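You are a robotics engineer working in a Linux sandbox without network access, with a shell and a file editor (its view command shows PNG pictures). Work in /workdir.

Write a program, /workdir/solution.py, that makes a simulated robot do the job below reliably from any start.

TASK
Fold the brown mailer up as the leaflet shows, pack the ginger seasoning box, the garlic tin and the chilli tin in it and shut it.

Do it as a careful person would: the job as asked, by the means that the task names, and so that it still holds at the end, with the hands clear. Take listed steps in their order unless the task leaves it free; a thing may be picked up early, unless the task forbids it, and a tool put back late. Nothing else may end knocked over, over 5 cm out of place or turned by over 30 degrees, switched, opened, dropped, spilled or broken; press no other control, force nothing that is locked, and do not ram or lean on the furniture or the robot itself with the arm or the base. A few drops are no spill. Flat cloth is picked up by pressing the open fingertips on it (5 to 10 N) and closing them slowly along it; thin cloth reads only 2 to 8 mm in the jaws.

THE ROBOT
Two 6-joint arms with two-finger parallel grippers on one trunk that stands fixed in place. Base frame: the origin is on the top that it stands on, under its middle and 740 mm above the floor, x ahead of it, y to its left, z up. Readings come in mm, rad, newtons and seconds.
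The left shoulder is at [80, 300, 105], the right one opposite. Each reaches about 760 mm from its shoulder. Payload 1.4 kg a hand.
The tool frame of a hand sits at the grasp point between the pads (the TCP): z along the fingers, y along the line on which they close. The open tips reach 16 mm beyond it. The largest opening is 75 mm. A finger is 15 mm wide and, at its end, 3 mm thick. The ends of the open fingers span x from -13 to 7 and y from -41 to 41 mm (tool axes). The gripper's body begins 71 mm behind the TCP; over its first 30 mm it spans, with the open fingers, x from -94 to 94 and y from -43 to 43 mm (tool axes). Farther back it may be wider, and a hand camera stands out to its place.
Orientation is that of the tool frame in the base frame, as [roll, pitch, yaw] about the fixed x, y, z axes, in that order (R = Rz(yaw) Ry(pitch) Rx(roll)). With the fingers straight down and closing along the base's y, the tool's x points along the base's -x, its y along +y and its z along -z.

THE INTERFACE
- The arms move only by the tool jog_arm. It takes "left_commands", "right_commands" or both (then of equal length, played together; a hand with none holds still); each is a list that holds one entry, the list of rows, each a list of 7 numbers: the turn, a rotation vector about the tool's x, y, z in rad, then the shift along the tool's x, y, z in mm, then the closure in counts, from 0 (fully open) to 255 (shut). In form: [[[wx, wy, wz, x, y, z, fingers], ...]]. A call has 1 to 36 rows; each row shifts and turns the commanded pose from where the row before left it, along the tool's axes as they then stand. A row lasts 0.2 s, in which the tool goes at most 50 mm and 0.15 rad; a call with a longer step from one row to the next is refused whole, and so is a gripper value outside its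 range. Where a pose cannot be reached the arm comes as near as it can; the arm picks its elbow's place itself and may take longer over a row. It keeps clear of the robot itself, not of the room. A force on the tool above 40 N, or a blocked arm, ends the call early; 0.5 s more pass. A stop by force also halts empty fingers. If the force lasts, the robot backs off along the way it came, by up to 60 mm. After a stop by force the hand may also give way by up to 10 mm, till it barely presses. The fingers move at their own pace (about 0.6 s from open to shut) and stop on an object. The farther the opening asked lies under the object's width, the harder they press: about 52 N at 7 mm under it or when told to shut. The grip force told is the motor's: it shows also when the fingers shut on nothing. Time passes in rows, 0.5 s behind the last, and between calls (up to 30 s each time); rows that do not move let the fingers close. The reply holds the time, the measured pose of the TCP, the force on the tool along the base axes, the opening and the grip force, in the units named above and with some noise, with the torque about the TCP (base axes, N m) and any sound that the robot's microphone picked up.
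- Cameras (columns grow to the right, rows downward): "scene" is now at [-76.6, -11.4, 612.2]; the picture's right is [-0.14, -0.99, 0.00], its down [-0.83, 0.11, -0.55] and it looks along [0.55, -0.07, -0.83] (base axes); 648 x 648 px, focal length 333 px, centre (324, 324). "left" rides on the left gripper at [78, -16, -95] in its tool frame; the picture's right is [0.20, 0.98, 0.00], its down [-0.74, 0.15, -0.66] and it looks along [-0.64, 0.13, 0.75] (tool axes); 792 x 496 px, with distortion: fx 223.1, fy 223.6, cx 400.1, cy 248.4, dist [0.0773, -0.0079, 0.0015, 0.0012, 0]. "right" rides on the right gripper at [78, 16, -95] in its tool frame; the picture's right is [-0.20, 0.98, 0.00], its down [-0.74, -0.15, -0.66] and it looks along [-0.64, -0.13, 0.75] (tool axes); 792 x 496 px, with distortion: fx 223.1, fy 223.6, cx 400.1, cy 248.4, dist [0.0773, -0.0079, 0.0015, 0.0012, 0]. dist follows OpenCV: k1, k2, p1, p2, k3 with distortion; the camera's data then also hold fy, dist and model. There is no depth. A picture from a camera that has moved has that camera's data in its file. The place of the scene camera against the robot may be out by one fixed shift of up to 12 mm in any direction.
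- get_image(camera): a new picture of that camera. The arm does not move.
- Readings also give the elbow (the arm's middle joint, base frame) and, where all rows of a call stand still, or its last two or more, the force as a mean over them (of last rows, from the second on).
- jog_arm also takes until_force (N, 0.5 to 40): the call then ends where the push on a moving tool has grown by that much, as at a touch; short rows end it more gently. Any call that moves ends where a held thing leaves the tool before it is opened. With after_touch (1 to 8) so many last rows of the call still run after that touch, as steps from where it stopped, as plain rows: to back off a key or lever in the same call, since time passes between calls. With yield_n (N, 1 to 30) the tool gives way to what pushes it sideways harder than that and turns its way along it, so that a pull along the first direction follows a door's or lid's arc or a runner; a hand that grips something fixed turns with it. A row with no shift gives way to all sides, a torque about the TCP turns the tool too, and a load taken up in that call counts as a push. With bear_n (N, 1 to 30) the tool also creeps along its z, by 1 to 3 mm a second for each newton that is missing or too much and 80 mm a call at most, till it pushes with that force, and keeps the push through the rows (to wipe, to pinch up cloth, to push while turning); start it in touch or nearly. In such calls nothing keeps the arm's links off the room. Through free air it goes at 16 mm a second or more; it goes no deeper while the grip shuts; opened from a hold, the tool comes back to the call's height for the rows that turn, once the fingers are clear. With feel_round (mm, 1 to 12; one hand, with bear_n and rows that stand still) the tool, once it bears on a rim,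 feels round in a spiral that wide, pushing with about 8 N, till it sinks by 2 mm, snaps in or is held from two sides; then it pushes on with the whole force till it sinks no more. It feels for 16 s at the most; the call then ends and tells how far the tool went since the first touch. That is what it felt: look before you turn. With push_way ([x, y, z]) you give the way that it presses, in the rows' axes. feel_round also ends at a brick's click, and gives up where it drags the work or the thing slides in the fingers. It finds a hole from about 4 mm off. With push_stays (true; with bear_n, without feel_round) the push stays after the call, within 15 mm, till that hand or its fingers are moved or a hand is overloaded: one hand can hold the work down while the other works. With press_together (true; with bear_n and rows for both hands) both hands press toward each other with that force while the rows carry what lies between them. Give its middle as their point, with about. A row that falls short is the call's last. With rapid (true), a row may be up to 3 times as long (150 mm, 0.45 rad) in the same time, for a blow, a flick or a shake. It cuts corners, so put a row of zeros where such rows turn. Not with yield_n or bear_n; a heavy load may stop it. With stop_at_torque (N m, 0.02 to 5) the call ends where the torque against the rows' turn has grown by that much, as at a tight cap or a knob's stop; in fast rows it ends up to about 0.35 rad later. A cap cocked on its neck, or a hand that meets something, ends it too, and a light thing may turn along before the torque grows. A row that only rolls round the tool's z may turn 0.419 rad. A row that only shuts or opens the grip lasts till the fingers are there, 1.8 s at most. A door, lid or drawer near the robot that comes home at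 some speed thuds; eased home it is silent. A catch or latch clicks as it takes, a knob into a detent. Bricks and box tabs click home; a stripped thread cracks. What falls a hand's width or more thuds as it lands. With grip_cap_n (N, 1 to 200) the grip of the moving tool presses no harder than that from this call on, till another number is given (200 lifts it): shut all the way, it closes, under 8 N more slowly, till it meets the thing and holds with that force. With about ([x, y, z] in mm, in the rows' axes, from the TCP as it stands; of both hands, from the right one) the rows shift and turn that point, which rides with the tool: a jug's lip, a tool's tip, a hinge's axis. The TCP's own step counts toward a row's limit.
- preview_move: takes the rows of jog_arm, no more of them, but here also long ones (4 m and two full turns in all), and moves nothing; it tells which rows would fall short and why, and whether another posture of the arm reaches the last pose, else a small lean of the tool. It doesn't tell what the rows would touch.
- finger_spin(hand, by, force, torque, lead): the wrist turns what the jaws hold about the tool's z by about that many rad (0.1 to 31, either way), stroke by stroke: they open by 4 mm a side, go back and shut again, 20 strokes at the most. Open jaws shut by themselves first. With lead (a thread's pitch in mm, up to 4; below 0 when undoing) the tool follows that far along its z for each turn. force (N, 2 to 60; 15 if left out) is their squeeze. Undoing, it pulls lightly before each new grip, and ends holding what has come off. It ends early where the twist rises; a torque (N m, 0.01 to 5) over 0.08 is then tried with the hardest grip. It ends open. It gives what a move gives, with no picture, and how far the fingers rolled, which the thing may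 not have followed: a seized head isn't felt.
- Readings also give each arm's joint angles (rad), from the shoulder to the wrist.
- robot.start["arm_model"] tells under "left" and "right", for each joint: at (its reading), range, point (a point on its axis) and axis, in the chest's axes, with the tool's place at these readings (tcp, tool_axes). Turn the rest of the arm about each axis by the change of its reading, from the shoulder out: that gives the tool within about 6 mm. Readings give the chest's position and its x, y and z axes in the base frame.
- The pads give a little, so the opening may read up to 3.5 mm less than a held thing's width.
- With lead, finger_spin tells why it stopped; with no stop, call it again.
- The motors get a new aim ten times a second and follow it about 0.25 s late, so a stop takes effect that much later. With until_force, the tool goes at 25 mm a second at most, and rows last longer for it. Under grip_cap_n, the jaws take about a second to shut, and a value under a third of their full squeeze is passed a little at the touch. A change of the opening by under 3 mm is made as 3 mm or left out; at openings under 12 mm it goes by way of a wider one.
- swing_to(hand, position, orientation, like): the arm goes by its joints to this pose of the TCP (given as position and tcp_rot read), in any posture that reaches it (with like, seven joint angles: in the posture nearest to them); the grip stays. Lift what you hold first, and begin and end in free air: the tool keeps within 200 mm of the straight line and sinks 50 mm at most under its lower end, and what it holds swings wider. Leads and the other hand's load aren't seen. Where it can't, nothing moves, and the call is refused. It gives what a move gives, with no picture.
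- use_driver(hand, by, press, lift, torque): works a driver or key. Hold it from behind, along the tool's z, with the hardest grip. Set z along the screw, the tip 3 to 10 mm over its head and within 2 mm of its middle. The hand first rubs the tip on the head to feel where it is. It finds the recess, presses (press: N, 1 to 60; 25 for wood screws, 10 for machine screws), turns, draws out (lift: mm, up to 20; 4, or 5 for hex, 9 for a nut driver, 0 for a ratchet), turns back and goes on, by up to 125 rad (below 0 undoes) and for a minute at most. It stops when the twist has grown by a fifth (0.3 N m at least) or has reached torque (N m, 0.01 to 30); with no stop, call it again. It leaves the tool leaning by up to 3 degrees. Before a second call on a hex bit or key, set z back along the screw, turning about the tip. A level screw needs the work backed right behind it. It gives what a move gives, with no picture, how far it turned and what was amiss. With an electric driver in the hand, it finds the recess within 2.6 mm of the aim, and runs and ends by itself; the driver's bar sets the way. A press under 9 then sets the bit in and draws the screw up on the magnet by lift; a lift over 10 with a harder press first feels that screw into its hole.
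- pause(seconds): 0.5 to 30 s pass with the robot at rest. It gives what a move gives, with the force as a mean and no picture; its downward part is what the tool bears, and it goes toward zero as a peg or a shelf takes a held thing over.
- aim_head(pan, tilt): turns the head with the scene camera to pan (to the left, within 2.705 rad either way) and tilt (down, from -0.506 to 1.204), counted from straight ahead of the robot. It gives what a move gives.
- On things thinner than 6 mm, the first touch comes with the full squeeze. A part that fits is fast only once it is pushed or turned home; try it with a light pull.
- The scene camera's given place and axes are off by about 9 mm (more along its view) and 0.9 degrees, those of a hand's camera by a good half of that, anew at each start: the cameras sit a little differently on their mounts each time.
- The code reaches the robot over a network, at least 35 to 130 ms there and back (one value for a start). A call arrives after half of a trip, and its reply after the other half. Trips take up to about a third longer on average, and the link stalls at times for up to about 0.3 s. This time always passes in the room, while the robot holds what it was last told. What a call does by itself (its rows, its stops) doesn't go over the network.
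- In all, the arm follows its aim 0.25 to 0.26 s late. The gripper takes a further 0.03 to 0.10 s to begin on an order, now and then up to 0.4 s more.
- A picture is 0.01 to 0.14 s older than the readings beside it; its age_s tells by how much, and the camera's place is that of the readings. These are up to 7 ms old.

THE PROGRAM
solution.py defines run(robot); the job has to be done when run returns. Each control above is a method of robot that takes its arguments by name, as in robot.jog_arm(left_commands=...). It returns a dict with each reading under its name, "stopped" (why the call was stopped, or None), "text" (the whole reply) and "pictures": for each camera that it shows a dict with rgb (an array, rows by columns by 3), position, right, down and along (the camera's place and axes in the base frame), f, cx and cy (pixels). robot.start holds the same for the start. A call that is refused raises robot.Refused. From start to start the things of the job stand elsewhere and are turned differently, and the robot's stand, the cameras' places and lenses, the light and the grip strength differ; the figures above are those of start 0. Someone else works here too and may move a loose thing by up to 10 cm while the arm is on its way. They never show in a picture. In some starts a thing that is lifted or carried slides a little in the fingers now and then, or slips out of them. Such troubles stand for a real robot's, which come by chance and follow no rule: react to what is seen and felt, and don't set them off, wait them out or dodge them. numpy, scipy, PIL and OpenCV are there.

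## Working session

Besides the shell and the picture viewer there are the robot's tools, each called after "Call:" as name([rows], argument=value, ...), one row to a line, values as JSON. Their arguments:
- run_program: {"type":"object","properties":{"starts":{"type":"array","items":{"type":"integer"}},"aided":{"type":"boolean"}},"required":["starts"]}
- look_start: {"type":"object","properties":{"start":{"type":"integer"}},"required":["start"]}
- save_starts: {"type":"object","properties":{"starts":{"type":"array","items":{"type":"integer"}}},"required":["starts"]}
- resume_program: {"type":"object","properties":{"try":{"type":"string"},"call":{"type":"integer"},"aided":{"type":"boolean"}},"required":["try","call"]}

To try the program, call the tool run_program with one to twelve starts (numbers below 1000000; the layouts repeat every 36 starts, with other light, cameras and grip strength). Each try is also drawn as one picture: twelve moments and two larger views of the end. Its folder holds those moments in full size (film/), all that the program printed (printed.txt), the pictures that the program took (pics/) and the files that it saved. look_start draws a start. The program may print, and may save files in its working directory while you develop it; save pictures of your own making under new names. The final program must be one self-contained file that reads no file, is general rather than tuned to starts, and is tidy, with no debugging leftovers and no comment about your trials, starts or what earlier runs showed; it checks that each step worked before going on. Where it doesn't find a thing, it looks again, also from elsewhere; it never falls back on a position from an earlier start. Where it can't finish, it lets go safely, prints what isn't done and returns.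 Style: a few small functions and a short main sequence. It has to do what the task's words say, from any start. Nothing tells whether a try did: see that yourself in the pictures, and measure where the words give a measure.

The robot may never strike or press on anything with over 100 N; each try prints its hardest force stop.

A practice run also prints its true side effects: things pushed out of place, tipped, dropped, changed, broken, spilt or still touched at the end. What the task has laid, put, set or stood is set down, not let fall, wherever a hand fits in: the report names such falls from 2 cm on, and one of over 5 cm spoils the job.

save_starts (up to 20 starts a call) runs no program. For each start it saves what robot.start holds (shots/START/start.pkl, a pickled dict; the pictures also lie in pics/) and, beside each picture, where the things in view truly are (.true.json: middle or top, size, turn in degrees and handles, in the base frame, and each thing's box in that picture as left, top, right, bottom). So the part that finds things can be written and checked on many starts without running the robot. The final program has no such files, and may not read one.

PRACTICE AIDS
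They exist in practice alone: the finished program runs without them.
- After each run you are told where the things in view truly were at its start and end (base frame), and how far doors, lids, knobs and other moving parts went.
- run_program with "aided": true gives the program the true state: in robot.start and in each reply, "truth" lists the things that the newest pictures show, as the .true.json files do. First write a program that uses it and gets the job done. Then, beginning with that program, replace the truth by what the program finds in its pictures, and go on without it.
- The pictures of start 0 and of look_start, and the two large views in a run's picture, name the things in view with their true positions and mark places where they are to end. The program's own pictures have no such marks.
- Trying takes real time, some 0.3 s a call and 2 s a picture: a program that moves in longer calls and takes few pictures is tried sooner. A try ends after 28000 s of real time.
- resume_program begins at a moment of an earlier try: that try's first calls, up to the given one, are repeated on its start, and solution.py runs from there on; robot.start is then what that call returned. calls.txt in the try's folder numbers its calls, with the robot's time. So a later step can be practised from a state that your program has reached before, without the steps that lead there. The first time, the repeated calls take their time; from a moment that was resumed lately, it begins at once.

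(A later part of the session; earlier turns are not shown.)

```bash
cd /workdir; cat src/f_skills.py src/d_view.py src/z_dev.py
```

```text
# ---------------------------------------------------------------- handling
# At the folding place the front wall faces the robot, so v grows toward the right hand.

WALL = 63.5
SIGN = {'left': '-', 'right': '+'}


def backed(goal, by, way=None):
    """The same goal, drawn back along the fingers (or shifted along a way)."""
    p, R, opening = goal
    return p + by * (-R[:, 2] if way is None else way), R, opening


def room_for(arm, goals):
    return min(arm.joints(p, R)[1] for p, R, _ in goals)


def corner(R):
    """How far the middle of a leaning fingertip lies above its lower corner."""
    return 7 * abs(R[2, 0]) * Z


def outward(box, hand, degrees=0):
    """The level way from the box to a hand's side, or turned from there toward the front."""
    a = np.radians(degrees)
    return box.way(np.sin(a), -SIDE[hand] * np.cos(a), 0)


def stand_by(rig, box, *hands):
    """Takes hands to the side, where they are clear of the box and their cameras see it."""
    goals = {}
    for hand in hands:
        out = outward(box, hand, 45)
        place = vec(max(box.middle[0] - 40, 240), SIDE[hand] * max(270 + SIDE[hand] * box.middle[1], 250), 170)
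        goals[hand] = place, lean(-out, 10, out), OPEN
    rig.swing(goals, 120)


def hold(rig, hand, box, u, v, tilt, opening=SHUT, swivel=0):
    """Presses the base down with the fingertips, the hand leaning off to its own side."""
    arm, out = rig.arms[hand], outward(box, hand, swivel)
    R, point = lean(-out, tilt, out), box.at(u, -SIDE[hand] * v, CARD)
    goal = tip_at(point + corner(R), R, opening)
    rig.swing({hand: backed(backed(goal, 60), 60, Z)})
    rig.reach(hand, [backed(goal, 50, Z), backed(goal, 5, Z)], 3)
    rig.move({hand: [goal, arm.pressing(goal, -18 * Z, point)]}, 5)
    return goal


def let_go(rig, hand, goal):
    rig.move({hand: [backed(goal, 3, Z)]}, 8)
    rig.move({hand: [backed(goal, 50, Z), backed(backed(goal, 70), 70, Z)]})


def lever(rig, hand, box, panel, along, R, lean_in):
    """One fingertip presses into the crease, the other shuts on the flap's edge, and the hand leans in."""
    arm, (_, point, flat, _) = rig.arms[hand], PANELS[panel]
    way = box.way(*flat)
    pivot = box.at(*(point - 2 * flat)[:2] + along * abs(flat[1::-1]), CARD)
    inner = -np.sign(R[:, 1] @ way)

    def on_pivot(angle, opening, up=0):
        return tip_at(pivot + corner(R) + up * Z, turn(np.cross(way, Z), angle) @ R, opening, inner)

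    def pressing(angle, gap, opening):
        return *arm.pressing(on_pivot(angle, gap), -18 * Z, pivot)[:2], opening

    wide = min(WALL * np.cos(np.radians(box[panel])) + 10, OPEN)
    rig.swing({hand: on_pivot(-2, wide, 70)})
    rig.reach(hand, [on_pivot(-2, wide, 4)], 1.5)
    rig.move({hand: [on_pivot(-2, wide), pressing(-2, wide, wide)]}, 5)
    rig.play({hand: [(arm.aim, SHUT)]}, hold=4, grip_cap_n=22)
    gap = arm.gap
    lean_in *= gap > 15
    rig.move({hand: [pressing(a, gap, SHUT) for a in np.linspace(0, lean_in, 6)[1:]]}, 20)
    arm.opening = wide = min(gap + 12, OPEN)
    rig.move({hand: [on_pivot(lean_in, wide, 3), on_pivot(lean_in / 2, OPEN, 12), on_pivot(0, OPEN, 80)]},
             grip_cap_n=200)


def fold_back(rig, box):
    """The left hand forks the overhanging lid and lifts it; then it grips it and bears the back wall down."""
    arm, inward = rig.arms['left'], box.way(0, 1, 0)

    def fork(back, lid, opening, clear=0, v=-86, push=0, press=0):
        state = box.bent({'back': back, 'lid': lid})
        up, along = state.way(0, 0, 1, 'lid'), state.way(1, 0, 0, 'lid')
        point = state.at(-146, v, -clear, 'lid')
        R = frame(inward + along * np.interp(back, (0, 100), (0, 0.5))
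                  + up * np.interp(back, (0, 105, 160), (-0.36, 0, 0.45)), along)
        return arm.pressing(tip_at(point, R, opening, -np.sign(R[:, 1] @ up)), push * up - press * Z, point)

    holder = hold(rig, 'right', box, 25, 25, 45, swivel=45)
    start = box['back']
    rig.swing({'left': backed(fork(start, 0, 70, 14, -185), 60, Z)})
    rig.move({'left': [fork(start, 0, 70, 14, -185), fork(start, 0, 70, 14)]}, 20)
    rig.move({'left': [fork(a, 5, np.interp(a, (0, 100), (70, 20)), push=a / 45)
                       for a in np.linspace(start, 105, 9)]}, 22)
    rig.move({'left': [fork(112, -12, SHUT, push=3)]}, 5, hold=4, grip_cap_n=25)
    rig.move({'left': [fork(124, -22, SHUT, push=4)]}, 10)
    rig.move({'left': [fork(124, -22, SHUT, push=2.5, press=4)]}, 10)
    let_go(rig, 'right', holder)
    stand_by(rig, box, 'right')
    rig.move({'left': [fork(back, -20, SHUT, push=1.5, press=4) for back in (134, 144)]}, 10, hold=1)
    rig.move({'left': [fork(back, lid, SHUT) for back, lid in ((125, -12), (105, -5), (88, 0))]}, 20)
    rig.move({'left': [fork(88, 0, 50, 25), fork(88, 0, 50, 25, -190)]}, grip_cap_n=200)


def fold_front(rig, box):
    """With the base held, a fingertip pushes the front wall over and bears it down."""
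    holder = hold(rig, 'right', box, -25, 62, 32)
    out = outward(box, 'left')
    R = lean(-out, 32, out)

    def on_wall(angle, push=0, press=0):
        state = box.bent({'front': angle})
        point = state.at(108, -50, -3, 'front')
        force = push * state.way(0, 0, 1, 'front') - press * Z
        return rig.arms['left'].pressing(tip_at(point + corner(R), R, SHUT), force, point)

    start = box['front'] - 25
    rig.swing({'left': backed(on_wall(start), 80, Z)})
    rig.move({'left': [on_wall(a, a / 40) for a in np.linspace(start, 138, 8)]}, 18)
    rig.move({'left': [on_wall(156, 3, 18)]}, 6, hold=1)
    rig.move({'left': [on_wall(a) for a in np.linspace(145, 70, 6)] + [backed(on_wall(70), 80, Z)]})
    let_go(rig, 'right', holder)


def fold_front_ear(rig, box, hand):
    """One finger leads the ear round its crease; then the jaws press it flat on the wall."""
    arm, s, out = rig.arms[hand], -SIDE[hand], outward(box, hand)
    inward, down = box.way(0, 0, 1, 'front'), box.way(-1, 0, 0, 'front')

    def at(n, e, opening, tilt=20):
        R = frame(down - out * np.tan(np.radians(tilt)), out)
        return tip_at(box.at(86, s * (95 + e), n, 'front'), R, opening, np.sign(R[:, 1] @ inward))

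    rig.swing({hand: backed(at(-28, 36, SHUT), 60, Z)})
    rig.move({hand: [at(-28, 36, SHUT), at(0, 36, 14), at(24, 27, 38), at(34, 2, 48), at(32, -24, 42),
                     at(24, -32, 25)]}, 14, hold=2)
    rig.move({hand: [at(40, -28, 32), at(48, 0, 50), at(44, 32, 58), backed(at(44, 32, 58), 70, Z)]}, 22)


def fold_back_ear(rig, box, hand):
    """A fingertip sweeps a back ear in and well past square."""
    arm, s, ear = rig.arms[hand], -SIDE[hand], 'back ear' + SIGN[hand]

    def path(first):
        def on_ear(angle, off=0, push=0):
            state = box.bent({ear: angle, 'back': box['back'] + 6})
            out = outward(box, hand, np.interp(angle, (40, 140), (first, 40)))
            R = lean(-out, 56, np.cross(out, Z) * s)
            point = state.at(-80, s * 137, -6 - off, ear)
            return arm.pressing(tip_at(point, R, SHUT), push * state.way(0, 0, 1, ear), point)

        start = min(box[ear], 90)
        return ([backed(on_ear(start, 18), 70), on_ear(start, 18)]
                + [on_ear(a, push=a / 100) for a in np.linspace(start, 155, 8)]
                + [on_ear(a) for a in (125, 95, 65)] + [backed(on_ear(65), 70)])

    goals = max(map(path, (0, 10, 20, 30)), key=lambda goals: min(room_for(arm, goals), 0.1))
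    rig.swing({hand: goals[0]})
    rig.move({hand: goals[1:10]}, 18, hold=1)
    rig.move({hand: goals[10:]})


def ear_tops(box, along):
    """A point on the slanting top of each right ear; along is 0 at its high end and 1 at the far corner."""
    u, v = vec(116.3, 123) + along * vec(-14.3, 25.2)
    return box.at(u, v, CARD / 2, 'front ear+'), box.at(-u, v, CARD / 2, 'back ear+')


def on_ears(rig, box, share, angle, press=0):
    """The goal that lays the right fingers across the right ears, this share of the way to a wall angle."""
    along = next((k for k in np.linspace(0.4, 0.9, 11)
                  if np.linalg.norm(np.subtract(*ear_tops(box, k))) < OPEN + 16), 0.9)
    aims = {'front': angle, 'back': angle, 'front ear+': 105, 'back ear+': 105}
    a, b = ear_tops(box.bent({name: box[name] + share * (aim - box[name]) for name, aim in aims.items()}), along)
    across, out = unit(a - b), outward(box, 'right')
    z = lean(-out, 50, out)[:, 2]
    R = frame(z - across * (z @ across), -out)
    R = frame(R[:, 2], np.cross(across, R[:, 2]) * np.sign(across @ R[:, 1]))
    goal = (a + b) / 2 - R @ vec(-17, 0, -2), R, np.clip(np.linalg.norm(a - b) - 16, 0, OPEN)
    return rig.arms['right'].pressing(goal, -press * Z, (a + b) / 2)


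def hold_ears(rig, box, angle):
    """The right fingers bear on both right ears and close, which draws the walls up and holds the box."""
    first = on_ears(rig, box, 0, angle)
    rig.swing({'right': backed(first, 60, Z)}, 130)
    rig.reach('right', [backed(first, 8, Z)], 2)
    rig.move({'right': [first] + [on_ears(rig, box, share, angle, 10) for share in np.linspace(0, 1, 4)]}, 4)


def roll_side(rig, box, hand):
    """A finger gets under a side flap and raises it; the jaws straddle its top and squeeze it home."""
    s, arm = -SIDE[hand], rig.arms[hand]
    out = outward(box, hand)

    def at(v, h, tilt, opening=SHUT, push=(0, 0)):
        R = turn(np.cross(-out, Z), tilt) @ lean(box.way(-1, 0, 0), np.interp(tilt, (0, 45), (20, 0)), box.way(1, 0, 0))
        point = box.at(10, s * v, h)
        goal = tip_at(point + corner(R), R, opening, -np.sign(R[:, 1] @ out))
        return arm.pressing(goal, -push[0] * out - push[1] * Z, point)

    def astride(angle, radius, outer_v, outer_h, push=(0, 0)):
        v, h = 96 - radius * np.sin(np.radians(angle)), 65 + radius * np.cos(np.radians(angle))
        return at(v, h, np.degrees(np.arctan2(h - outer_h, outer_v - v)), np.hypot(outer_v - v, h - outer_h), push)

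    rig.swing({hand: at(250, 70, 50)})
    rig.reach(hand, [at(250, 7, 50)], 2)
    rig.move({hand: [at(212, 7, 50)]}, 12)
    rig.move({hand: [at(98 + r * np.cos(np.radians(a)), r * np.sin(np.radians(a)), 50, push=(a / 50, 0))
                     for a, r in ((12, 100), (25, 101), (38, 103), (50, 104))]
              + [at(135, 98, 50, 50, (1, 0)), at(100, 106, 50, 60, (1, 0)), astride(30, 42, 110, 56, (2, 0))]}, 15)
    rig.move({hand: [astride(55, 36, 106, 52, (1, 2)), astride(80, 32, 104, 50, (0, 3)), astride(110, 30, 103, 46, (0, 3))]}, 8)
    rig.move({OTHER[hand]: [on_ears(rig, box, 1, a, 12) for a in (90, 94)]}, 3)
    rig.move({hand: [astride(145, 32, 102, 38, (0, 3)), astride(170, 38, 101, 27, (0, 1))]}, 8)
    rig.play({hand: [(arm.aim, SHUT)]}, hold=5)
    rig.move({hand: [at(78, 24, 0, 35), at(78, 100, 0, 35)]}, 15)
# ---------------------------------------------------------------- seeing

FINGER = np.array([(8, -1, 18), (8, 5, 18), (-15, -1, 10), (9, 1, -70), (9, 28, -70), (9, 27, -50),
                   (-70, 1, -55), (-70, 27, -55)], float)
BODY = np.array([(x, y, z) for x in (-90, 8) for y in (-50, 50) for z in (-110, -60)], float)
MAST = [(vec(-z / 4, 0, z), 55 if z < 40 else 30) for z in range(0, 400, 25)]


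class View:
    """A picture with its camera's pose, and a mask of what the robot itself hides in it."""

    def __init__(self, picture, place, axes, arms=()):
        self.rgb, self.place, self.axes = picture['rgb'], place, axes
        self.f = vec(picture['f'], picture.get('fy', picture['f']))
        self.centre = vec(picture['cx'], picture['cy'])
        self.lens = picture.get('dist', np.zeros(5))
        smooth = cv2.GaussianBlur(self.rgb.astype(np.float32), (0, 0), 0.7)
        self.light = np.log(smooth.sum(2) + 30)
        brown = smooth[..., 0] - smooth[..., 2]
        self.brown = brown / max(np.percentile(brown, 95), 25)
        self.hidden = np.zeros(self.rgb.shape[:2], np.uint8)
        self.hide(MAST + [ball for arm in arms for ball in arm.balls()], arms)

    def project(self, points, place=None, axes=None):
        local = (points - (self.place if place is None else place)) @ (self.axes if axes is None else axes).T
        x, y = (local[..., i] / np.maximum(local[..., 2], 1e-3) for i in (0, 1))
        k1, k2, p1, p2, _ = self.lens
        r2 = np.minimum(x * x + y * y, 5.0)
        k = 1 + k1 * r2 + k2 * r2 * r2
        return np.stack([x * k + 2 * p1 * x * y + p2 * (r2 + 2 * x * x),
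                         y * k + p1 * (r2 + 2 * y * y) + 2 * p2 * x * y], -1).clip(-9, 9) * self.f + self.centre

    def hide(self, balls, arms):
        shapes = [middle + radius * unit(np.array([(x, y, z) for x in (-1, 0, 1) for y in (-1, 0, 1)
                                                   for z in (-1, 0, 1)], float))
                  for middle, radius in balls if np.linalg.norm(middle - self.place) > 150]
        for arm in arms:
            p, R = arm.pose()
            shapes += [p + part @ R.T for part in
                       (BODY, *((FINGER + Y * arm.gap / 2) * (1, s, 1) for s in (1, -1)))]
        for corners in shapes:
            if ((corners - self.place) @ self.axes[2]).min() > 5:
                cv2.fillConvexPoly(self.hidden, cv2.convexHull(np.int32(self.project(corners))), 1)
        self.hidden = cv2.dilate(self.hidden, np.ones((7, 7)))

    def shows(self, points, pixels):
        inside = ((pixels > 3) & (pixels < vec(*self.hidden.shape[::-1]) - 4)).all(-1)
        return (inside & ((points - self.place) @ self.axes[2] > 20)
                & (self.sample(self.hidden, pixels, 0) == 0))

    @staticmethod
    def sample(image, pixels, order=1):
        return map_coordinates(image, [pixels[..., 1], pixels[..., 0]], order=order, mode='nearest')


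def outline(view, state, chosen=slice(None)):
    """The box's visible edges in a view: panel, flat place, pixel, outward normal, and card behind or not."""
    poses = Rs, ts = panel_poses(state)
    panel, crease = EDGE_PANEL[chosen], EDGE_CREASE[chosen]
    R = Rs[panel]
    place, tangent, normal = (np.einsum('nij,nj->ni', R, a[chosen])
                              for a in (EDGE_PLACE, EDGE_TANGENT, EDGE_NORMAL))
    place += ts[panel]
    sight = unit(view.place - place)
    facing, side = (sight * R[:, :, 2]).sum(1), (sight * normal).sum(1)
    flat = EDGE_PLACE[chosen] - Z * (CARD / 2 * np.sign(facing * side))[:, None]
    edge = np.einsum('nij,nj->ni', R, flat) + ts[panel]
    across = unit(np.cross(tangent, sight))
    across *= np.sign((across * normal).sum(1, keepdims=True) + 1e-9)
    pixel = view.project(edge)
    along = unit(view.project(edge + 0.5 * tangent) - pixel)[:, ::-1] * (1, -1)
    along *= np.sign(((view.project(edge + 0.5 * across) - pixel) * along).sum(1, keepdims=True) + 1e-9)
    distance = np.linalg.norm(view.place - place, axis=1)
    beyond = card_along(poses, view.place, edge + 2.5 * across, panel)
    seen = (view.shows(edge, pixel) & ((card_along(poses, view.place, edge - across, panel) - 1) * distance > -4)
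            & (abs(beyond - 1) * distance > 6) & (abs((tangent * sight).sum(1)) < 0.95)
            & (~crease | (state[2 + panel] > 30)))
    return panel[seen], flat[seen], pixel[seen], along[seen], np.isfinite(beyond)[seen]


def edge_strength(view, pixel, normal, on_card, reach):
    """How much the picture looks like an edge of the card at each step along the normals."""
    steps = np.arange(-reach - 1, reach + 1.01, 0.5)
    at = pixel[:, None] + steps[:, None] * normal[:, None]
    brown, light = view.sample(view.brown, at), view.sample(view.light, at)
    strength = np.where(on_card[:, None], 2 * abs(light[:, :-4] - light[:, 4:]), brown[:, :-4] - brown[:, 4:])
    return steps[2:-2], strength * (view.sample(view.hidden, at[:, 2:-2], 0) == 0)


def match_edges(view, state, reach):
    """Visible edge points with the pixel at which the picture shows them, and how many were looked for."""
    panel, flat, pixel, normal, on_card = outline(view, state)
    steps, strength = edge_strength(view, pixel, normal, on_card, reach)
    best = np.clip((strength * np.exp(-0.8 * (steps / reach) ** 2)).argmax(1), 1, len(steps) - 2)
    a, b, c = (strength[np.arange(len(best)), best + k] for k in (-1, 0, 1))
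    offset = steps[best] + 0.5 * np.clip(0.5 * (a - c) / (a - 2 * b + c - 1e-6), -1, 1)
    found = b > 0.12
    return panel[found], flat[found], (pixel + offset[:, None] * normal)[found], normal[found], len(found)


def fit(views, state, spread, camera_spread, reaches):
    """Fits the box's state and each camera's pose to the edges in the views.

    The spreads tell how far each may be off. Gives the state and the share of edge points that match."""
    free = np.flatnonzero(spread)
    poses = [(view.place, view.axes) for view in views]
    scale = np.r_[spread[free], np.tile(np.repeat(camera_spread, 3), len(views))]
    x, start = np.zeros(len(scale)), state.copy()

    def unpack(x):
        now = start.copy()
        now[free] += x[:len(free)]
        return now, [(place + d[:3], axes @ rot(np.radians(d[3:])))
                     for (place, axes), d in zip(poses, x[len(free):].reshape(-1, 6))]

    def residuals(x):
        now, cameras = unpack(x)
        Rs, ts = panel_poses(now)
        return np.concatenate([x / scale] + [
            0.5 * ((view.project(np.einsum('nij,nj->ni', Rs[panel], flat) + ts[panel], *camera) - pixel)
                   * normal).sum(1)
            for view, camera, (panel, flat, pixel, normal, _) in zip(views, cameras, matches)])

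    for reach in reaches:
        matches = [match_edges(view, state, reach) for view in views]
        x = solve(residuals, x, (reach / 4, max(reach / 12, 0.3)), slice(len(x), None))
        state, cameras = unpack(x)
        for view, camera in zip(views, cameras):
            view.place, view.axes = camera
    good = np.sum(abs(residuals(x)[len(x):]) < 0.6)
    return state, good / max(sum(m[4] for m in matches), 1), good


def table_map(view, height, step=5.0):
    """The picture laid on a level plane: the points, their colours and whether each is in sight."""
    x, y = np.meshgrid(np.arange(-200, 620, step), np.arange(-700, 760, step), indexing='ij')
    points = np.dstack([x, y, 0 * x + height])
    pixels = view.project(points)
    colours = cv2.remap(view.rgb, *np.float32(pixels).transpose(2, 0, 1), cv2.INTER_LINEAR)
    return points, np.float32(colours), view.shows(points, pixels)


def warmth(colours):
    return (colours[..., 0] - colours[..., 2]) / (colours.sum(-1) + 20)


def best_placing(evidence, points, shape, headings):
    """Lays a shape (a square mask about its origin) over a map: best score, place and heading."""
    found, middle = [], (len(shape) - 1) / 2
    for degrees in headings:
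        turned = cv2.warpAffine(shape, cv2.getRotationMatrix2D((middle, middle), degrees, 1), shape.shape)
        ring = cv2.dilate(turned, np.ones((9, 9))) - turned
        kernel = turned / turned.sum() - ring / ring.sum()
        score = cv2.filter2D(evidence, -1, kernel, borderType=cv2.BORDER_CONSTANT)
        found.append((score.max(), *points.reshape(-1, 3)[score.argmax(), :2], degrees))
    return max(found)


def find_blank(view):
    """The flat blank in a picture of the scene camera, or None."""
    points, colours, seen = table_map(view, CARD)
    warm = warmth(colours)
    warm -= np.median(warm[seen & (abs(points[..., 0] - 150) < 150)].clip(max=np.percentile(warm[seen], 40)))
    shape = np.float32(np.pad(LABELS >= 0, ((25, 176), (75, 76)))[::5, ::5])
    evidence = np.float32((np.clip(warm / 0.15, 0, 1) - 0.5) * seen)
    _, *placing = best_placing(evidence, points, shape, range(-180, 180, 4))
    box = Box(*placing)
    box.state, share, _ = fit([view], box.state, np.r_[60, 60, 20, np.zeros(16)], (9, 0.9), (10, 6, 4, 3))
    return box if share > 0.6 else None


def find_table_edge(view):
    """The x of the table's front edge, where its grey gives way to the warmer floor."""
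    points, colours, seen = table_map(view, 0, 2.0)
    warm = np.where(seen & (abs(points[..., 1] + 30) < 420), warmth(colours), np.nan)
    rows = np.flatnonzero(abs(points[:, 0, 0] - 400) < 130)
    steps = [np.nanmedian(warm[i + 1:i + 6].mean(0) - warm[i - 5:i].mean(0)) for i in rows]
    return points[rows[np.nanargmax(steps)], 0, 0]



def I(v): return '('+','.join(str(int(round(x))) for x in v)+')'
```

```bash
cd /workdir; cat spy.py sim/replica.py solution.py tools/v.py tools/dry.py; cat /tmp/t6.py
```

```text
"""Development harness: logs every call, keeps pictures with their arm states, checkpoints."""
import os, sys, pickle, time, traceback, copy
import lib
from lib import *
np.set_printoptions(precision=1,suppress=True,linewidth=220)
import re
_m=re.search(r'start(\d+)',os.getcwd()); START=int(_m.group(1)) if _m else -1
def I(v): return '('+','.join(str(int(round(x))) for x in v)+')'
TN={'front wall':'front','back wall':'back','lid':'lid','tuck flap':'tuck'}
for s,n in(('right','+'),('left','-')):
    TN.update({s+' front ear':'front ear'+n,s+' back ear':'back ear'+n,s+' outer wall':'outer'+n,s+' wall top':'top'+n,s+' inner wall':'inner'+n,s+' lid wing':'wing'+n,s+' wing':'wing'+n})
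SH={n:(''.join(w[0] for w in n.rstrip('+-').split()) if 'ear' in n else n.rstrip('+-')[:2])+(n[-1] if n[-1] in '+-' else '') for n in NAMES}
class Spy:
    def __init__(s,robot):
        s.robot=robot; s.start=robot.start; s.Refused=robot.Refused; s.n=0; s.truth={}; s.fresh=set(); s.raw=open('raw.pkl','ab'); s.rig=None; s.clock=0; s.f=open('log.txt','a'); s.note(s.start); s.t0=time.time()
    def note(s,r):
        if r.get('truth') is not None:
            s.fresh={TN.get(t['name'].replace('brown mailer ','')) for t in r['truth']}
            for t in r['truth']: s.truth[t['name'].replace('brown mailer ','')]=t
        s.clock=r.get('clock',s.clock)
    def __getattr__(s,name):
        def call(**k):
            r=getattr(s.robot,name)(**k); s.n+=1; s.note(r)
            pickle.dump((s.n,name,k,{a:b for a,b in r.items() if a!='pictures'},{h:(a.told,a.aim) for h,a in s.rig.arms.items()} if s.rig else None),s.raw); s.raw.flush()
            extra=[l[:150] for l in r['text'].split('\n') if l and not l.startswith(('clock','left_','right_','chest','head pan')) and 'joints allow' not in l and 'stops so far' not in l and 'as much as was asked' not in l and 'picture' not in l.lower()[:40] and not l.startswith('stopped in')]
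            if extra and name!='get_image': s.log('   TEXT',extra)
            return r
        return call
    def log(s,*a): print(*a,file=s.f,flush=True)
    def true_state(s):
        b=s.truth.get('brown mailer'); st=np.zeros(19)
        if b: st[:3]=*b['centre'][:2],b['yaw']-90
        for n,t in s.truth.items():
            if n in TN and 'now' in t: st[2+NAMES.index(TN[n])]=t['now']
        return st
    def ang(s):
        b=s.truth.get('brown mailer')
        if not b: return ''
        return f"T{I(b['centre'])}{(b['yaw']-90)%360:.0f}"+(f" t{b['tilt']}" if b['tilt'] else '')+' '+show(s.true_state(),s.fresh)
def show(st,fresh=NAMES): return ' '.join(f"{SH[n]}{'=' if n in fresh else '?'}{a:.0f}" for n,a in zip(NAMES[1:],st[3:]) if abs(a)>1.4)
class DRig(Rig):
    tag=''; loud=True
    def play(s,plans,**k):
        goal={h:s.arms[h].pose(p[-1][0])[0] for h,p in plans.items()}
        r=Rig.play(s,plans,**k)
        if s.loud or r:
            o=f"#{s.robot.n} {s.tag}"
            for h in plans:
                a=s.arms[h]; p,R=a.pose(); o+=f" {h[0].upper()}{I(p+R[:,2]*TIP)} e{I(p-goal[h])} F{I(a.force)} g{a.gap:.0f}"
            s.robot.log(o,'STOP '+r[:60] if r else '','|',s.robot.ang())
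        return r
    def view(s,camera):
        v=Rig.view(s,camera); os.makedirs('v',exist_ok=True)
        w=copy.copy(v); w.light=w.brown=None; w.rgb=cv2.imencode('.png',v.rgb)[1]; w.hidden=cv2.imencode('.png',v.hidden)[1]
        w.truth=s.robot.true_state(); w.all=dict(s.robot.truth); w.camera=camera; w.tag=s.tag; w.arms=copy.deepcopy(s.arms); w.box=copy.deepcopy(getattr(s,'box',None))
        pickle.dump(w,open(f'v/{s.robot.n:04d}.pkl','wb'))
        return v
    def say(s,*a): s.robot.log(f'#{s.robot.n} t={s.robot.clock:.0f}',*a,'|',s.robot.ang())
    def mark(s,name):
        d={k:v for k,v in s.__dict__.items() if k not in('robot','move')}
        pickle.dump((d,s.robot.n,s.robot.truth),open(f'mark_{name}.pkl','wb')); s.say('MARK',name)
def load_view(f):
    w=pickle.load(open(f,'rb')); hid=cv2.imdecode(w.hidden,0)
    v=View(dict(rgb=cv2.imdecode(w.rgb,1),f=w.f[0],fy=w.f[1],cx=w.centre[0],cy=w.centre[1],dist=w.lens),w.place,w.axes,w.arms.values())
    for k in('truth','all','camera','tag','arms','box'): setattr(v,k,getattr(w,k))
    return v
def begin(robot,mark=None):
    spy=Spy(robot)
    if mark:
        d,n,truth=pickle.load(open(mark,'rb')); rig=DRig.__new__(DRig); rig.__dict__.update(d); rig.robot=spy; spy.n=n; spy.truth={**truth,**spy.truth}
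    else: rig=DRig(spy)
    spy.rig=rig
    return rig
def guarded(f):
    def run(robot):
        try: f(robot)
        except Exception: print(traceback.format_exc()[-700:])
    return run
def draw(view,state,k=1,mask=.0):
    im=(view.rgb*(1-mask*view.hidden[...,None])).astype(np.uint8); im=cv2.resize(im,None,fx=k,fy=k,interpolation=cv2.INTER_CUBIC)
    if state is not None:
        _,_,px,_,oc=outline(view,state)
        for p,o in zip(px,oc): cv2.circle(im,tuple(np.int32(((p+.5)*k-.5)*16).tolist()),14,(0,80,255) if o else (255,0,0),-1,cv2.LINE_AA,4)
    return im
def resume(robot,mark):
    rig=begin(robot,mark)
    for a in rig.arms.values():
        if not hasattr(a,'trim'): a.trim=np.zeros(6)
    if not hasattr(rig,'off'):
        rig.off=rig.box.state[:3]-rig.robot.true_state()[:3]; rig.off[2]=(rig.off[2]+180)%360-180
        if getattr(lib,'DRY',0): rig.off*=0
    if getattr(lib,'DRY',0):
        for h,a in rig.arms.items(): robot.P[h]=[*a.told,a.opening]
    return rig
def sync(rig,box,cam='scene'):
    if cam: rig.view(cam)
    if getattr(lib,'DRY',0): return True
    box.state[:]=rig.robot.true_state(); box.state[:3]+=rig.off; box.state[2]%=360
    return True
def stepwise(rig,pics=()):
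    mv=DRig.move; n=[0]
    def move(paths,pace=30,**k):
        (h,gs),=paths.items()
        for x in gs:
            r=mv(rig,{h:[x]},pace,**k); n[0]+=1
            if n[0] in pics: rig.view('scene')
        return r
    rig.move=move
"""Local MuJoCo stand-in for the robot and the mailer (development only)."""
import sys,pickle,copy; sys.path.insert(0,'/workdir')
import mujoco, lib
from lib import *
from scipy.spatial import ConvexHull
K=vec(250,330,330,16,15,9); DT=0.002
def f(*a): return ' '.join(f'{x:.6g}' for x in np.ravel(a))
def mm(*a): return f(np.ravel(a)/1000)
def arm_xml(h,err):
    s=-SIDE[h]; j=lambda i,ax,ref=0: f'<joint name="{h}{i}" axis="{f(ax)}" ref="{ref}" armature="{.1 if i<3 else .004}" damping="{K[i]*.05}" frictionloss="{K[i]*FRICTION[i]}"/>'
    I=lambda m:f'<inertial pos="0 0 0" mass="{m}" diaginertia="{f([m*.002]*3)}"/>'
    G='class="g"'; fing=''
    for sg,n in((1,'a'),(-1,'b')):
        fing+=f'<body name="{h}{n}" gravcomp="1">{I(.05)}<joint name="{h}{n}" type="slide" axis="0 {sg} 0" range="-0.0005 0.0375" damping="40" armature=".2"/><geom name="{h}_tip{n}" class="pad" mesh="tip{n}"/><geom name="{h}_root{n}" class="pad" mesh="root{n}"/></body>'
    cy=16*s
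    return f'''<body pos="{mm(base_of(h)+err[:3])}" gravcomp="1">{I(1)}<joint name="{h}sag" type="slide" axis="0 0 1" stiffness="6000" damping="200"/>
<body gravcomp="1">{I(.5)}{j(0,Z*s)}<body pos=".02 0 0" gravcomp="1">{I(.5)}{j(1,Y)}<geom name="{h}_upper" {G} type="capsule" fromto="0 0 0 0 0 .264" size=".04"/>
<body pos="0 0 .264" gravcomp="1">{I(.5)}{j(2,Y,np.pi/2)}<geom name="{h}_fore" {G} type="capsule" fromto="0 0 .03 .245 0 .06" size=".035"/>
<body pos=".245 0 .06" gravcomp="1">{I(.3)}{j(3,Y)}<geom name="{h}_link" {G} type="capsule" fromto="0 0 0 .074 0 0" size=".033"/><geom name="{h}_m5" {G} type="box" pos=".074 0 .06" size=".03 .03 .03"/>
<body pos=".074 0 0" gravcomp="1">{I(.3)}{j(4,-Z*s,np.pi/2)}<body gravcomp="1">{I(.3)}{j(5,X*s)}
<body name="{h}" pos="{mm(rot(Y*np.pi/2)@(-WRIST+err[3:6]))}" quat="{f(Rotation.from_matrix(rot(Y*np.pi/2)@rot(np.radians(err[6:]))).as_quat()[[3,0,1,2]])}" gravcomp="1">{I(.1)}
<geom name="{h}_body" {G} type="box" pos="{mm(-42,0,-80)}" size="{mm(48,44,13)}"/><geom name="{h}_motor" {G} type="cylinder" pos="{mm(-44,0,-120)}" size=".031 .04"/>
<geom name="{h}_cam" {G} type="box" pos="{mm(80,cy,-98)}" size="{mm(13,13,13)}"/><geom name="{h}_stick" {G} type="capsule" fromto="{mm(-15,cy*.4,-125,78,cy,-100)}" size=".005"/>
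{fing}</body></body></body></body></body></body></body></body>'''
def model_xml(P):
    assets=''
    for sg,n in((1,'a'),(-1,'b')):
        ring=lambda z,x0,t:[(x,sg*y,z) for x in(x0,7 if z<10 else 4) for y in(0,t)]
        assets+=f'<mesh name="tip{n}" vertex="{mm(ring(16,-2,3)+ring(-14,-26,3+30*P["slope"]))}"/><mesh name="root{n}" vertex="{mm(ring(-14,-26,3+30*P["slope"])+ring(-58,-80,3+66*P["slope"]))}"/>'
    def panel(n):
        nonlocal assets
        parent,pt,way,o=PANELS[n]; o=o.copy()
        if n.startswith('inner'): o[:,1]=o[:,1].clip(-230,230)
        if 'ear' in n: o[:,0]=np.sign(o[:,0])*abs(o[:,0]).clip(60.1)
        if n=='base': o[:,1]=o[:,1].clip(-97,97); o[:,0]=o[:,0].clip(-55.2,55.2)
        o=o[ConvexHull(o).vertices]; assets+=f'<mesh name="{n}" vertex="{mm([(*p,z) for p in o for z in (0,3)])}"/>'
        kids=''.join(panel(c) for c in NAMES if PANELS[c][0]==n)
        g=f'<geom name="{n}" class="card" mesh="{n}"/>'
        if not parent: return f'<body name="base"><freejoint name="base"/>{g}{kids}</body>'
        t=np.cross(way,Z)[:2]; on=o[abs((o-pt[:2])@way[:2])<1]@t; k=P['k']*np.ptp(on)/1000*(P['kt'] if n[:3] in('top','inn') else P['ke'] if 'ear' in n else 1)
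        return f'<body name="{n}"><joint name="{n}" pos="{mm(pt)}" axis="{f(way[1],-way[0],0)}" stiffness="{k}" damping="{k*.04}" frictionloss="{k*np.radians(8)}" solimpfriction=".9999 .9999 .001" solreffriction=".004 1" armature="2e-5" range="-2.5 3.1"/>{g}{kids}</body>'
    box=panel('base'); arms=''.join(arm_xml(h,P['err'][h]) for h in HANDS)
    act=''.join(f'<position joint="{h}{i}" kp="{K[i]}"/>' for h in HANDS for i in range(6))+''.join(f'<position name="{h}{n}" joint="{h}{n}" kp="15000" forcelimited="true" forcerange="-52 52"/>' for h in HANDS for n in 'ab')
    eq=''.join(f'<joint joint1="{h}a" joint2="{h}b" solref=".004 1" solimp=".99 .999 .001"/>' for h in HANDS)
    return f'''<mujoco><compiler angle="radian"/><option timestep="{DT}" integrator="implicitfast" cone="elliptic" impratio="5" iterations="30" noslip_iterations="2"><flag multiccd="enable"/></option>
<default><geom solref=".004 1" solimp=".98 .995 .001"/><default class="g"><geom contype="1" conaffinity="6" friction="{P['body']}" priority="2"/></default><default class="pad"><geom type="mesh" contype="1" conaffinity="6" friction="{P['pad']} .004" condim="4" priority="2"/></default>
<default class="card"><geom type="mesh" contype="2" conaffinity="7" density="150" friction="{P['card']}"/></default></default>
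<asset>{assets}</asset><worldbody><geom name="table" type="box" contype="4" conaffinity="3" priority="1" friction="{P['table']}" pos="{mm(P['edge']-500,0,-20)}" size=".5 .8 .02"/>{arms}{box}</worldbody><equality>{eq}</equality><actuator>{act}</actuator></mujoco>'''
START=pickle.load(open('/workdir/shots/20/start.pkl','rb'))
class Sim:
    class Refused(Exception): pass
    def __init__(s,seed=0,noise=1.0,**over):
        r=s.rng=np.random.default_rng(seed); u=lambda a,b:(a+b)/2+noise*r.uniform(-1,1)*(b-a)/2
        s.noise=noise; s.P=P=dict(kt=u(1.8,2.8),ke=1,grip=u(.36,.44),k=u(.6,.9),pad=u(.6,1.1),body=.7,card=u(.4,.7),table=u(.35,.75),edge=u(335,450),slope=u(.27,.38),err={h:noise*r.normal(0,[.7,.7,.5,.7,.7,.3,.3,.3,.3]) for h in HANDS}); P.update(over)
        m=s.m=mujoco.MjModel.from_xml_string(model_xml(P)); d=s.d=mujoco.MjData(m)
        s.qa={h:np.array([m.joint(f'{h}{i}').qposadr[0] for i in range(6)]) for h in HANDS}
        s.ha=np.array([m.joint(n).qposadr[0] for n in NAMES[1:]]); s.hi=np.zeros(16); s.lo=np.zeros(16); s.b0=m.joint('base').qposadr[0]
        s.cmd={}; s.grip={}; s.cap={}; s.target={}; s.ga={}; s.latched=set(); s.film=[]; s.bumps={}; s.fmax=0; s.n=0; s.tag=''
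        s.owner=np.array([0 if m.geom(i).name.startswith('left_') else 1 if m.geom(i).name.startswith('right_') else -1 for i in range(m.ngeom)])
        for i,h in enumerate(HANDS):
            p,R=vec(300,300*SIDE[h],300),lean(X,45,-X); s.cmd[h]=(p,R); q=ik(h,p,R)[0]; d.qpos[s.qa[h]]=q; d.ctrl[6*i:6*i+6]=q; s.target[h]=q
            s.grip[h]=s.ga[h]=75.; s.cap[h]=52*P['grip']
            for n in 'ab': d.joint(h+n).qpos=.0375; d.actuator(h+n).ctrl=.0375
        s.put(230,0,180)
    def put(s,x,y,front,peaks={}):
        a=np.radians(front)/2; s.d.qpos[s.b0:s.b0+7]=x/1e3,y/1e3,0.0002,np.cos(a),0,0,np.sin(a)
        for n,p in peaks.items():
            i=NAMES.index(n)-1; s.hi[i]=p; s.d.qpos[s.ha[i]]=np.radians(.6*(p-30)+6)
        s.plastic(); mujoco.mj_forward(s.m,s.d); s.start=dict(START,**s.reply())
    def angles(s): return np.degrees(s.d.qpos[s.ha])
    def state(s):
        b=s.d.body('base'); R=b.xmat.reshape(3,3); return np.r_[b.xpos[:2]*1e3,np.degrees(np.arctan2(R[1,0],R[0,0]))%360,s.angles()]
    def plastic(s):
        a=s.angles(); s.hi=np.maximum(s.hi,a); s.lo=np.minimum(s.lo,a)
        rest=.6*(s.hi-30).clip(0)+.6*(s.lo+30).clip(None,0)
        for sd in '+-':
            i=[NAMES.index(n+sd)-1 for n in('outer','top','inner')]
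            if sd not in s.latched and abs(a[i].sum()-270)<4 and a[i[0]]>85:
                s.latched.add(sd)
                for n in('outer','top','inner'): s.m.joint(n+sd).stiffness[:]*=10; s.m.joint(n+sd).damping[:]*=10
            if sd in s.latched: rest[i]=90
        s.m.qpos_spring[s.ha]=np.radians(rest)
    def forces(s):
        F=np.zeros((2,3)); w=np.zeros(6); c=s.d.contact; o=s.owner[c.geom]
        for i in np.flatnonzero(o.max(1)>=0):
            mujoco.mj_contactForce(s.m,s.d,i,w); g=c.frame[i].reshape(3,3).T@w[:3]; k=int(o[i,1]>=0); F[o[i,k]]+=g*(1 if k else -1)
            a,b=s.m.geom(c.geom[i,k]).name,s.m.geom(c.geom[i,1-k]).name
            if w[0]>.3 and '_tip' not in a and '_root' not in a: key=a[0].upper()+a[a.index('_'):]+':'+b; s.bumps[key]=max(s.bumps.get(key,0),w[0])
        return F
    def tick(s):
        d=s.d
        for i,h in enumerate(HANDS):
            d.ctrl[6*i:6*i+6]+=(s.target[h]-d.ctrl[6*i:6*i+6])*.12
            s.ga[h]+=np.clip(s.grip[h]-s.ga[h],-2.5,2.5)
            for n in 'ab': a=s.m.actuator(h+n); a.forcerange[:]=-s.cap[h],52; d.ctrl[a.id]=(s.ga[h]-(8 if s.ga[h]<.5 else 0))/2000
        mujoco.mj_step(s.m,d,10); s.plastic(); s.n+=1
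        if s.n%10==0: s.film.append((s.tag,d.geom_xpos.copy(),d.geom_xmat.copy()))
    def reading(s,h): return fk(h,s.d.qpos[s.qa[h]])[:2]
    def reply(s,stopped=None):
        r=dict(text='',stopped=stopped,clock=s.d.time); F=s.forces()
        for i,h in enumerate(HANDS):
            p,R=s.reading(h); r[h+'_position']=p; r[h+'_tcp_rot']=Rotation.from_matrix(R).as_euler('xyz')
            r[h+'_finger_gap']=max(0,2000*s.d.joint(h+'a').qpos[0]-.7); r[h+'_wrist_force']=F[i]+s.rng.normal(0,1.2*s.noise,3); r[h+'_wrist_torque']=np.zeros(3)
        return r
    def jog_arm(s,until_force=None,grip_cap_n=None,**k):
        rows={h:k[h+'_commands'][0] for h in HANDS if h+'_commands' in k}; stopped=None; F0=s.F=s.forces()
        for h in rows:
            if grip_cap_n: s.cap[h]=min(grip_cap_n,52)*s.P['grip']
        for i in range(len(next(iter(rows.values())))):
            old=dict(s.cmd); n=10
            for h in rows:
                assert np.linalg.norm(rows[h][i][:3])<.15 and np.linalg.norm(rows[h][i][3:6])<50
                s.grip[h]=75*(1-rows[h][i][6]/255)
                if until_force: n=max(n,int(np.linalg.norm(rows[h][i][3:6])*2))
            for t in range(1,n+1):
                for h in rows:
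                    r=np.array(rows[h][i][:6])*t/n; p,R=old[h]; s.cmd[h]=(p+R@r[3:],R@rot(r[:3]))
                    if t%2==0: s.target[h]=ik(h,*s.cmd[h])[0]
                s.tick()
                if t%2==0:
                    F=s.F=.5*s.F+.5*s.forces(); big=np.linalg.norm(F,axis=1).max(); s.fmax=max(s.fmax,big)
                    if big>40: stopped='force'
                    if until_force and max(np.linalg.norm((F-F0)[HANDS.index(h)]) for h in rows)>until_force: stopped='touch'
                    if stopped: break
            if stopped:
                for h in rows: s.cmd[h]=s.reading(h); s.target[h]=ik(h,*s.cmd[h])[0]
                break
        for _ in range(30): s.tick()
        return s.reply(stopped)
    def pause(s,seconds):
        for _ in range(int(seconds*50)): s.tick()
        return s.reply()
    def aim_head(s,**k): return s.reply()
    def shapes(s):
        if not hasattr(s,'_sh'):
            s._sh=[]; m=s.m
            for i in range(m.ngeom):
                g=m.geom(i); z=g.size; t=g.type[0]; ring=np.array([(np.cos(a),np.sin(a),0) for a in np.arange(10)*np.pi/5])*z[0]
                if t==7: k=g.dataid[0]; v=m.mesh_vert[m.mesh_vertadr[k]:][:m.mesh_vertnum[k]].astype(float)
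                elif t==6: v=np.array([(a,b,c) for a in(-1,1) for b in(-1,1) for c in(-1,1)])*z
                else: v=np.r_[ring+Z*z[1],ring-Z*z[1]]
                H=ConvexHull(v); n=g.name
                col=(225,225,225) if n=='table' else (90,110,170) if n.startswith('left_') else (100,160,100) if n.startswith('right_') else (235,150,90) if 'ear' in n else (200,120,160) if 'wing' in n else (230,200,110) if n[:3] in('inn','top','tuc') else (205,165,115)
                s._sh.append((n,v,H.equations,H.simplices,col))
        return s._sh
    def draw(s,frame=-1,az=200,el=30,span=420,size=330,centre=None):
        tag,xp,xm=s.film[frame]; e=vec(np.cos(np.radians(az))*np.cos(np.radians(el)),np.sin(np.radians(az))*np.cos(np.radians(el)),np.sin(np.radians(el)))
        r=unit(np.cross(Z,e)); A=np.array([r,np.cross(r,e),e]); c=vec(*s.state()[:2],55) if centre is None else vec(*centre); k=size/span
        im=np.full((size,size,3),255,np.uint8); zb=np.full((size,size),-1e9); ids=np.full((size,size),-1); yy,xx=np.mgrid[:size,:size]
        for i,(n,v,eq,tri,col) in enumerate(s.shapes()):
            if n.endswith(('upper','fore')): continue
            R=A@xm[i].reshape(3,3); w=(v@R.T*1e3+A@(xp[i]*1e3-c))*k+(size/2,size/2,0)
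            for t,q in zip(tri,eq):
                nn=R@q[:3]
                if nn[2]<1e-3: continue
                mk=np.zeros((size,size),np.uint8); cv2.fillConvexPoly(mk,np.int32(w[t,:2]*16),1,shift=4); mk=mk>0
                z=(w[t[0],2]-((xx[mk]-w[t[0],0])*nn[0]+(yy[mk]-w[t[0],1])*nn[1])/nn[2]).clip(w[t,2].min(),w[t,2].max()); ok=z>zb[mk]; a,b=yy[mk][ok],xx[mk][ok]
                zb[a,b]=z[ok]; im[a,b]=np.array(col)*(.55+.45*abs(nn@unit(vec(.3,-.5,.8)))); ids[a,b]=i
        im[1:,1:][(ids[1:,1:]!=ids[:-1,1:])|(ids[1:,1:]!=ids[1:,:-1])]=40
        cv2.putText(im,f'{frame} {tag}',(3,12),0,.4,(200,0,0),1); return im
    def sheet(s,frames,cols=4,views=({},),out='/workdir/out/a.png'):
        from PIL import Image
        ims=[s.draw(fr,**v) for v in views for fr in frames]
        while len(ims)%cols: ims.append(ims[0]*0+255)
        Image.fromarray(np.vstack([np.hstack(ims[i:i+cols]) for i in range(0,len(ims),cols)])).save(out)
def I(v): return '('+','.join(str(int(round(x))) for x in v)+')'
SH={n:(''.join(w[0] for w in n.rstrip('+-').split()) if 'ear' in n else n.rstrip('+-')[:2])+(n[-1] if n[-1] in '+-' else '') for n in NAMES}
def show(st): return I(st[:3])+' '+' '.join(f"{SH[n]}={a:.0f}" for n,a in zip(NAMES[1:],st[3:]) if abs(a)>2.5)
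class SRig(Rig):
    loud=False
    def __init__(s,sim):
        Rig.__init__(s,sim)
        for a in s.arms.values(): a.set_error(np.r_[np.zeros(8),2.5,np.zeros(6)])
    def play(s,plans,**k):
        r=Rig.play(s,plans,**k); sim=s.robot
        if s.loud or (r and r!='touch' and s.loud is not None):
            o=f'{len(sim.film)-1} {sim.tag}'
            for h in plans: a=s.arms[h]; p,R=a.pose(); o+=f" {h[0].upper()}{I(p+R[:,2]*TIP)} e{I(p-a.goal[0])} F{I(a.force)} g{a.gap:.0f}"
            print(o,r or '','|',show(sim.state()),' '.join(f'{k}{v:.0f}' for k,v in sim.bumps.items())); sim.bumps={}
        return r
    def say(s,*a):
        sim=s.robot
        if s.loud is not None: print(len(sim.film)-1,*a,'|',show(sim.state()),' '.join(f'{k}{v:.0f}' for k,v in sim.bumps.items())); sim.bumps={}
def look(rig,box,*a,**k):
    sim=rig.robot
    if not isinstance(sim,Sim): return True
    box.state[:]=sim.state()+sim.noise*sim.rng.normal(0,np.r_[1,1,.4,np.ones(16)*1.5]); return True
lib.look=look
def fresh(seed=0,noise=1.0,pose=(230,0,180),peaks={},**over):
    sim=Sim(seed,noise,**over); sim.put(*pose,peaks); sim.pause(.5); rig=SRig(sim); box=Box(*pose); look(rig,box); return sim,rig,box

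class Ideal:
    """no physics: perfect tracking, records joint room and nearness to the mast"""
    def __init__(s):
        s.P={h:[vec(300,300*SIDE[h],300),lean(X,45,-X),75] for h in HANDS}; s.start=dict(START,**s.out()); s.clear(); s.film=[0]; s.tag=''; s.bumps={}
    def clear(s): s.room={h:(9,0) for h in HANDS}; s.mast=999; s.base=999; s.t=0
    def out(s):
        r=dict(text='',stopped=None)
        for h,(p,R,g) in s.P.items(): r.update({h+'_position':p,h+'_tcp_rot':Rotation.from_matrix(R).as_euler('xyz'),h+'_finger_gap':max(g,20),h+'_wrist_force':np.zeros(3)})
        return r
    def jog_arm(s,**k):
        s.t+=.6+.2*max(len(k.get(h+'_commands',[[]])[0]) for h in HANDS)
        for h in HANDS:
            for row in k.get(h+'_commands',[[]])[0]:
                p,R,g=s.P[h]; p=p+R@row[3:6]; R=R@rot(row[:3]); s.P[h]=[p,R,75*(1-row[6]/255)]
                q,room=ik(h,p,R); s.room[h]=min(s.room[h],(room,int(np.minimum(q-Q_LOW,Q_HIGH-q).argmin())+1))
                pts=[p+R@a for a in(Z*16,WRIST,vec(80,0,-95))]; s.mast=min(s.mast,*(np.hypot(*a[:2]) for a in pts)); s.base=min(s.base,np.hypot(*(pts[1]-base_of(h))[:2]))
        return s.out()
    def aim_head(s,**k): return s.out()
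def kin(skill,angles={},poses=((245,-20),(295,0),(345,0),(245,-100),(295,-120),(345,-120))):
    for x,y in poses:
        r=Ideal(); rig=Rig(r)
        for a in rig.arms.values(): a.set_error(np.r_[np.zeros(8),2.5,np.zeros(6)])
        box=Box(x,y,180).bent(angles); stand_by(rig,box,*HANDS); r.clear(); e=''
        try: skill(rig,box)
        except Failed as x_: e=str(x_)
        print(e and f'[{x},{y}: {e[4:9]}{e[e.find(chr(91)):]}]' or ''.join(f'{h[0]}{r.room[h][0]:.2f}j{r.room[h][1]} ' for h in HANDS if r.room[h][0]<9)+f'm{r.mast:.0f} b{r.base:.0f}',end=' | ')
    print(f't{r.t:.0f}')
import sys; sys.path.insert(0,'/workdir')
from spy import *
@guarded
def run(robot):
    rig=resume(robot,f'/workdir/runs/029_start20/mark_ears.pkl'); box=rig.box; sync(rig,box)
    rig.tag='he'; rig.loud=True; stepwise(rig,(2,3,6)); hold_ears(rig,box,86); rig.view('right'); rig.view('left'); rig.mark('held')
    if not getattr(lib,'DRY',0) and rig.robot.true_state()[3]<76: return
    rig.tag='roll'; stepwise(rig,(11,13,15,17)); roll_side(rig,box,'left'); sync(rig,box); rig.mark('rolled')
"""v.py [-c x0 y0 x1 y1] [-k scale] [-n cols] [-o t|b|n overlay] run_start:call ..."""
import sys,os,glob; sys.path.insert(0,'/workdir'); os.makedirs('/tmp/x',exist_ok=True); os.chdir('/tmp/x')
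from spy import *
from PIL import Image
a=sys.argv[1:]; crop=None; k=1; cols=2; ov='n'; ims=[]; gamma=1
while a:
    x=a.pop(0)
    if x=='-c': crop=[int(a.pop(0)) for _ in range(4)]
    elif x=='-k': k=float(a.pop(0))
    elif x=='-n': cols=int(a.pop(0))
    elif x=='-o': ov=a.pop(0)
    elif x=='-g': gamma=float(a.pop(0))
    else:
        r,cs=x.split(':'); n,s=r.split('_'); d=glob.glob(f'/workdir/runs/{int(n):03d}_start{s}')+glob.glob(f'/workdir/runs/{int(n):03d}_start{s}_*')
        for c in cs.split(','):
            v=load_view(f'{d[0]}/v/{int(c):04d}.pkl'); v.rgb=(255*(v.rgb/255)**gamma).astype(np.uint8); st={'n':None,'t':v.truth,'b':v.box.state if v.box else None}[ov]
            if ov=='t' and v.box: st=np.r_[v.box.state[:3],st[3:]]
            im=draw(v,st,k)
            if ov!='n':
                for arm in v.arms.values():
                    p,R=arm.pose()
                    for sg in(1,-1):
                        for xx in(7,-7):
                            m=(v.project(p+R@vec(xx,sg*arm.gap/2,16))+.5)*k-.5
                            if abs(m).max()<3000: cv2.circle(im,tuple(m.round().astype(int).tolist()),2,(0,255,0) if xx>0 else (0,255,255),-1)
            if crop: im=im[int(crop[1]*k):int(crop[3]*k),int(crop[0]*k):int(crop[2]*k)]
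            im=np.ascontiguousarray(im); cv2.putText(im,f'{s}:{c}',(4,16),0,.55,(255,255,0),1); ims.append(im)
H=max(i.shape[0] for i in ims); W=max(i.shape[1] for i in ims); ims=[np.pad(i,((0,H-i.shape[0]),(0,W-i.shape[1]),(0,0))) for i in ims]
while len(ims)%cols: ims.append(ims[0]*0)
Image.fromarray(np.vstack([np.hstack(ims[i:i+cols]) for i in range(0,len(ims),cols)])).save('/workdir/out/a.png')
"""ideal robot, vision stubbed: catches joint limits and crashes before a real run"""
import sys,os,pickle,json,glob,shutil
sys.path.insert(0,'/workdir')
S=int(sys.argv[1]); d=f'/tmp/dry_start{S}'; shutil.rmtree(d,ignore_errors=True); os.makedirs(d); os.chdir(d)
import lib
from lib import *
class Fake:
    class Refused(Exception): pass
    def __init__(s):
        s.start=pickle.load(open(f'/workdir/shots/{S%36}/start.pkl','rb')); T={}
        for f in glob.glob(f'/workdir/shots/{S%36}/pics/*.true.json'):
            t=json.load(open(f))
            for x in (t if isinstance(t,list) else t['things']): T[x['name']]=x
        s.start['truth']=list(T.values()); s.t=0
        s.P={h:[np.array(s.start[h+'_position']),Rotation.from_euler('xyz',s.start[h+'_tcp_rot']).as_matrix(),75] for h in HANDS}
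    def out(s,stopped=None):
        r=dict(s.start,text='',stopped=stopped,clock=s.t)
        for h,(p,R,g) in s.P.items():
            r[h+'_position']=list(p); r[h+'_tcp_rot']=list(Rotation.from_matrix(R).as_euler('xyz')); r[h+'_finger_gap']=g
        return r
    def jog_arm(s,**k):
        s.t+=0.6
        for h in HANDS:
            rows=k.get(h+'_commands',[[]])[0]
            for row in rows:
                assert np.linalg.norm(row[:3])<0.15 and np.linalg.norm(row[3:6])<50,('long row',row)
                s.t+=0.2/len([x for x in k if 'commands' in x])
                p,R,g=s.P[h]; p=p+R@row[3:6]; R=R@rot(row[:3]); g=75*(1-row[6]/255); s.P[h]=[p,R,g]
        return s.out()
    def swing_to(s,hand,position,orientation,**k):
        s.P[hand][:2]=np.array(position),Rotation.from_euler('xyz',orientation).as_matrix(); s.t+=2
        return s.out()
    def __getattr__(s,n): return lambda **k:s.out()
_fit=lib.fit
def fit(views,state,spread,cs,reaches):
    if views[0].rgb.shape[0]==648 and spread[0]==60: return _fit(views,state,spread,cs,reaches)
    return state,1.0,300
lib.fit=fit
lib.DRY=True
import spy
_r=spy.Spy.true_state
import solution
f=Fake(); solution.run(f); print('dry time',round(f.t))
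import sys,time; sys.path.insert(0,'/workdir/sim')
from replica import *
from multiprocessing import Pool
def stepwise(rig):
    mv=SRig.move
    def move(paths,pace=30,**k):
        (h,gs),=paths.items()
        for x in gs: r=mv(rig,{h:[x]},pace,**k)
        return r
    rig.move=move
def one(a):
    F,B,E,seed=a; seed=int(seed); one_=len(sys.argv)>1
    P={'front':F,'back':B,'inner+':50,'inner-':50}; P.update({w+' ear'+s:E for w in('front','back') for s in '+-'})
    sim,rig,box=fresh(seed,float(seed>0),(271,-25,180),P,edge=385); rig.loud=None
    stand_by(rig,box,*HANDS); look(rig,box); rig.loud=one_ or None; s0=show(sim.state()); n0=len(sim.film)
    if one_: stepwise(rig)
    hold_ears(rig,box,86); s1=show(sim.state()); n1=len(sim.film)
    roll_side(rig,box,'left')
    if one_: sim.sheet([*np.linspace(n0+20,n1,4).astype(int),*np.linspace(n1+55,len(sim.film)-1,8).astype(int)],views=[dict(az=200,el=25,span=400,centre=(271,0,90))])
    st=sim.state(); return f"{a} {'LATCH' if sim.latched else 'no   '} F{sim.fmax:.0f} {s0[12:24]} > {s1[:36]} -> {show(st)[:105]}"
if len(sys.argv)>1: print(one(tuple(map(float,sys.argv[1:5]))))
else:
    for r in Pool().map(one,[(F,B,155,s) for F,B in((135,135),(132,115)) for s in range(5)]): print(r)
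```

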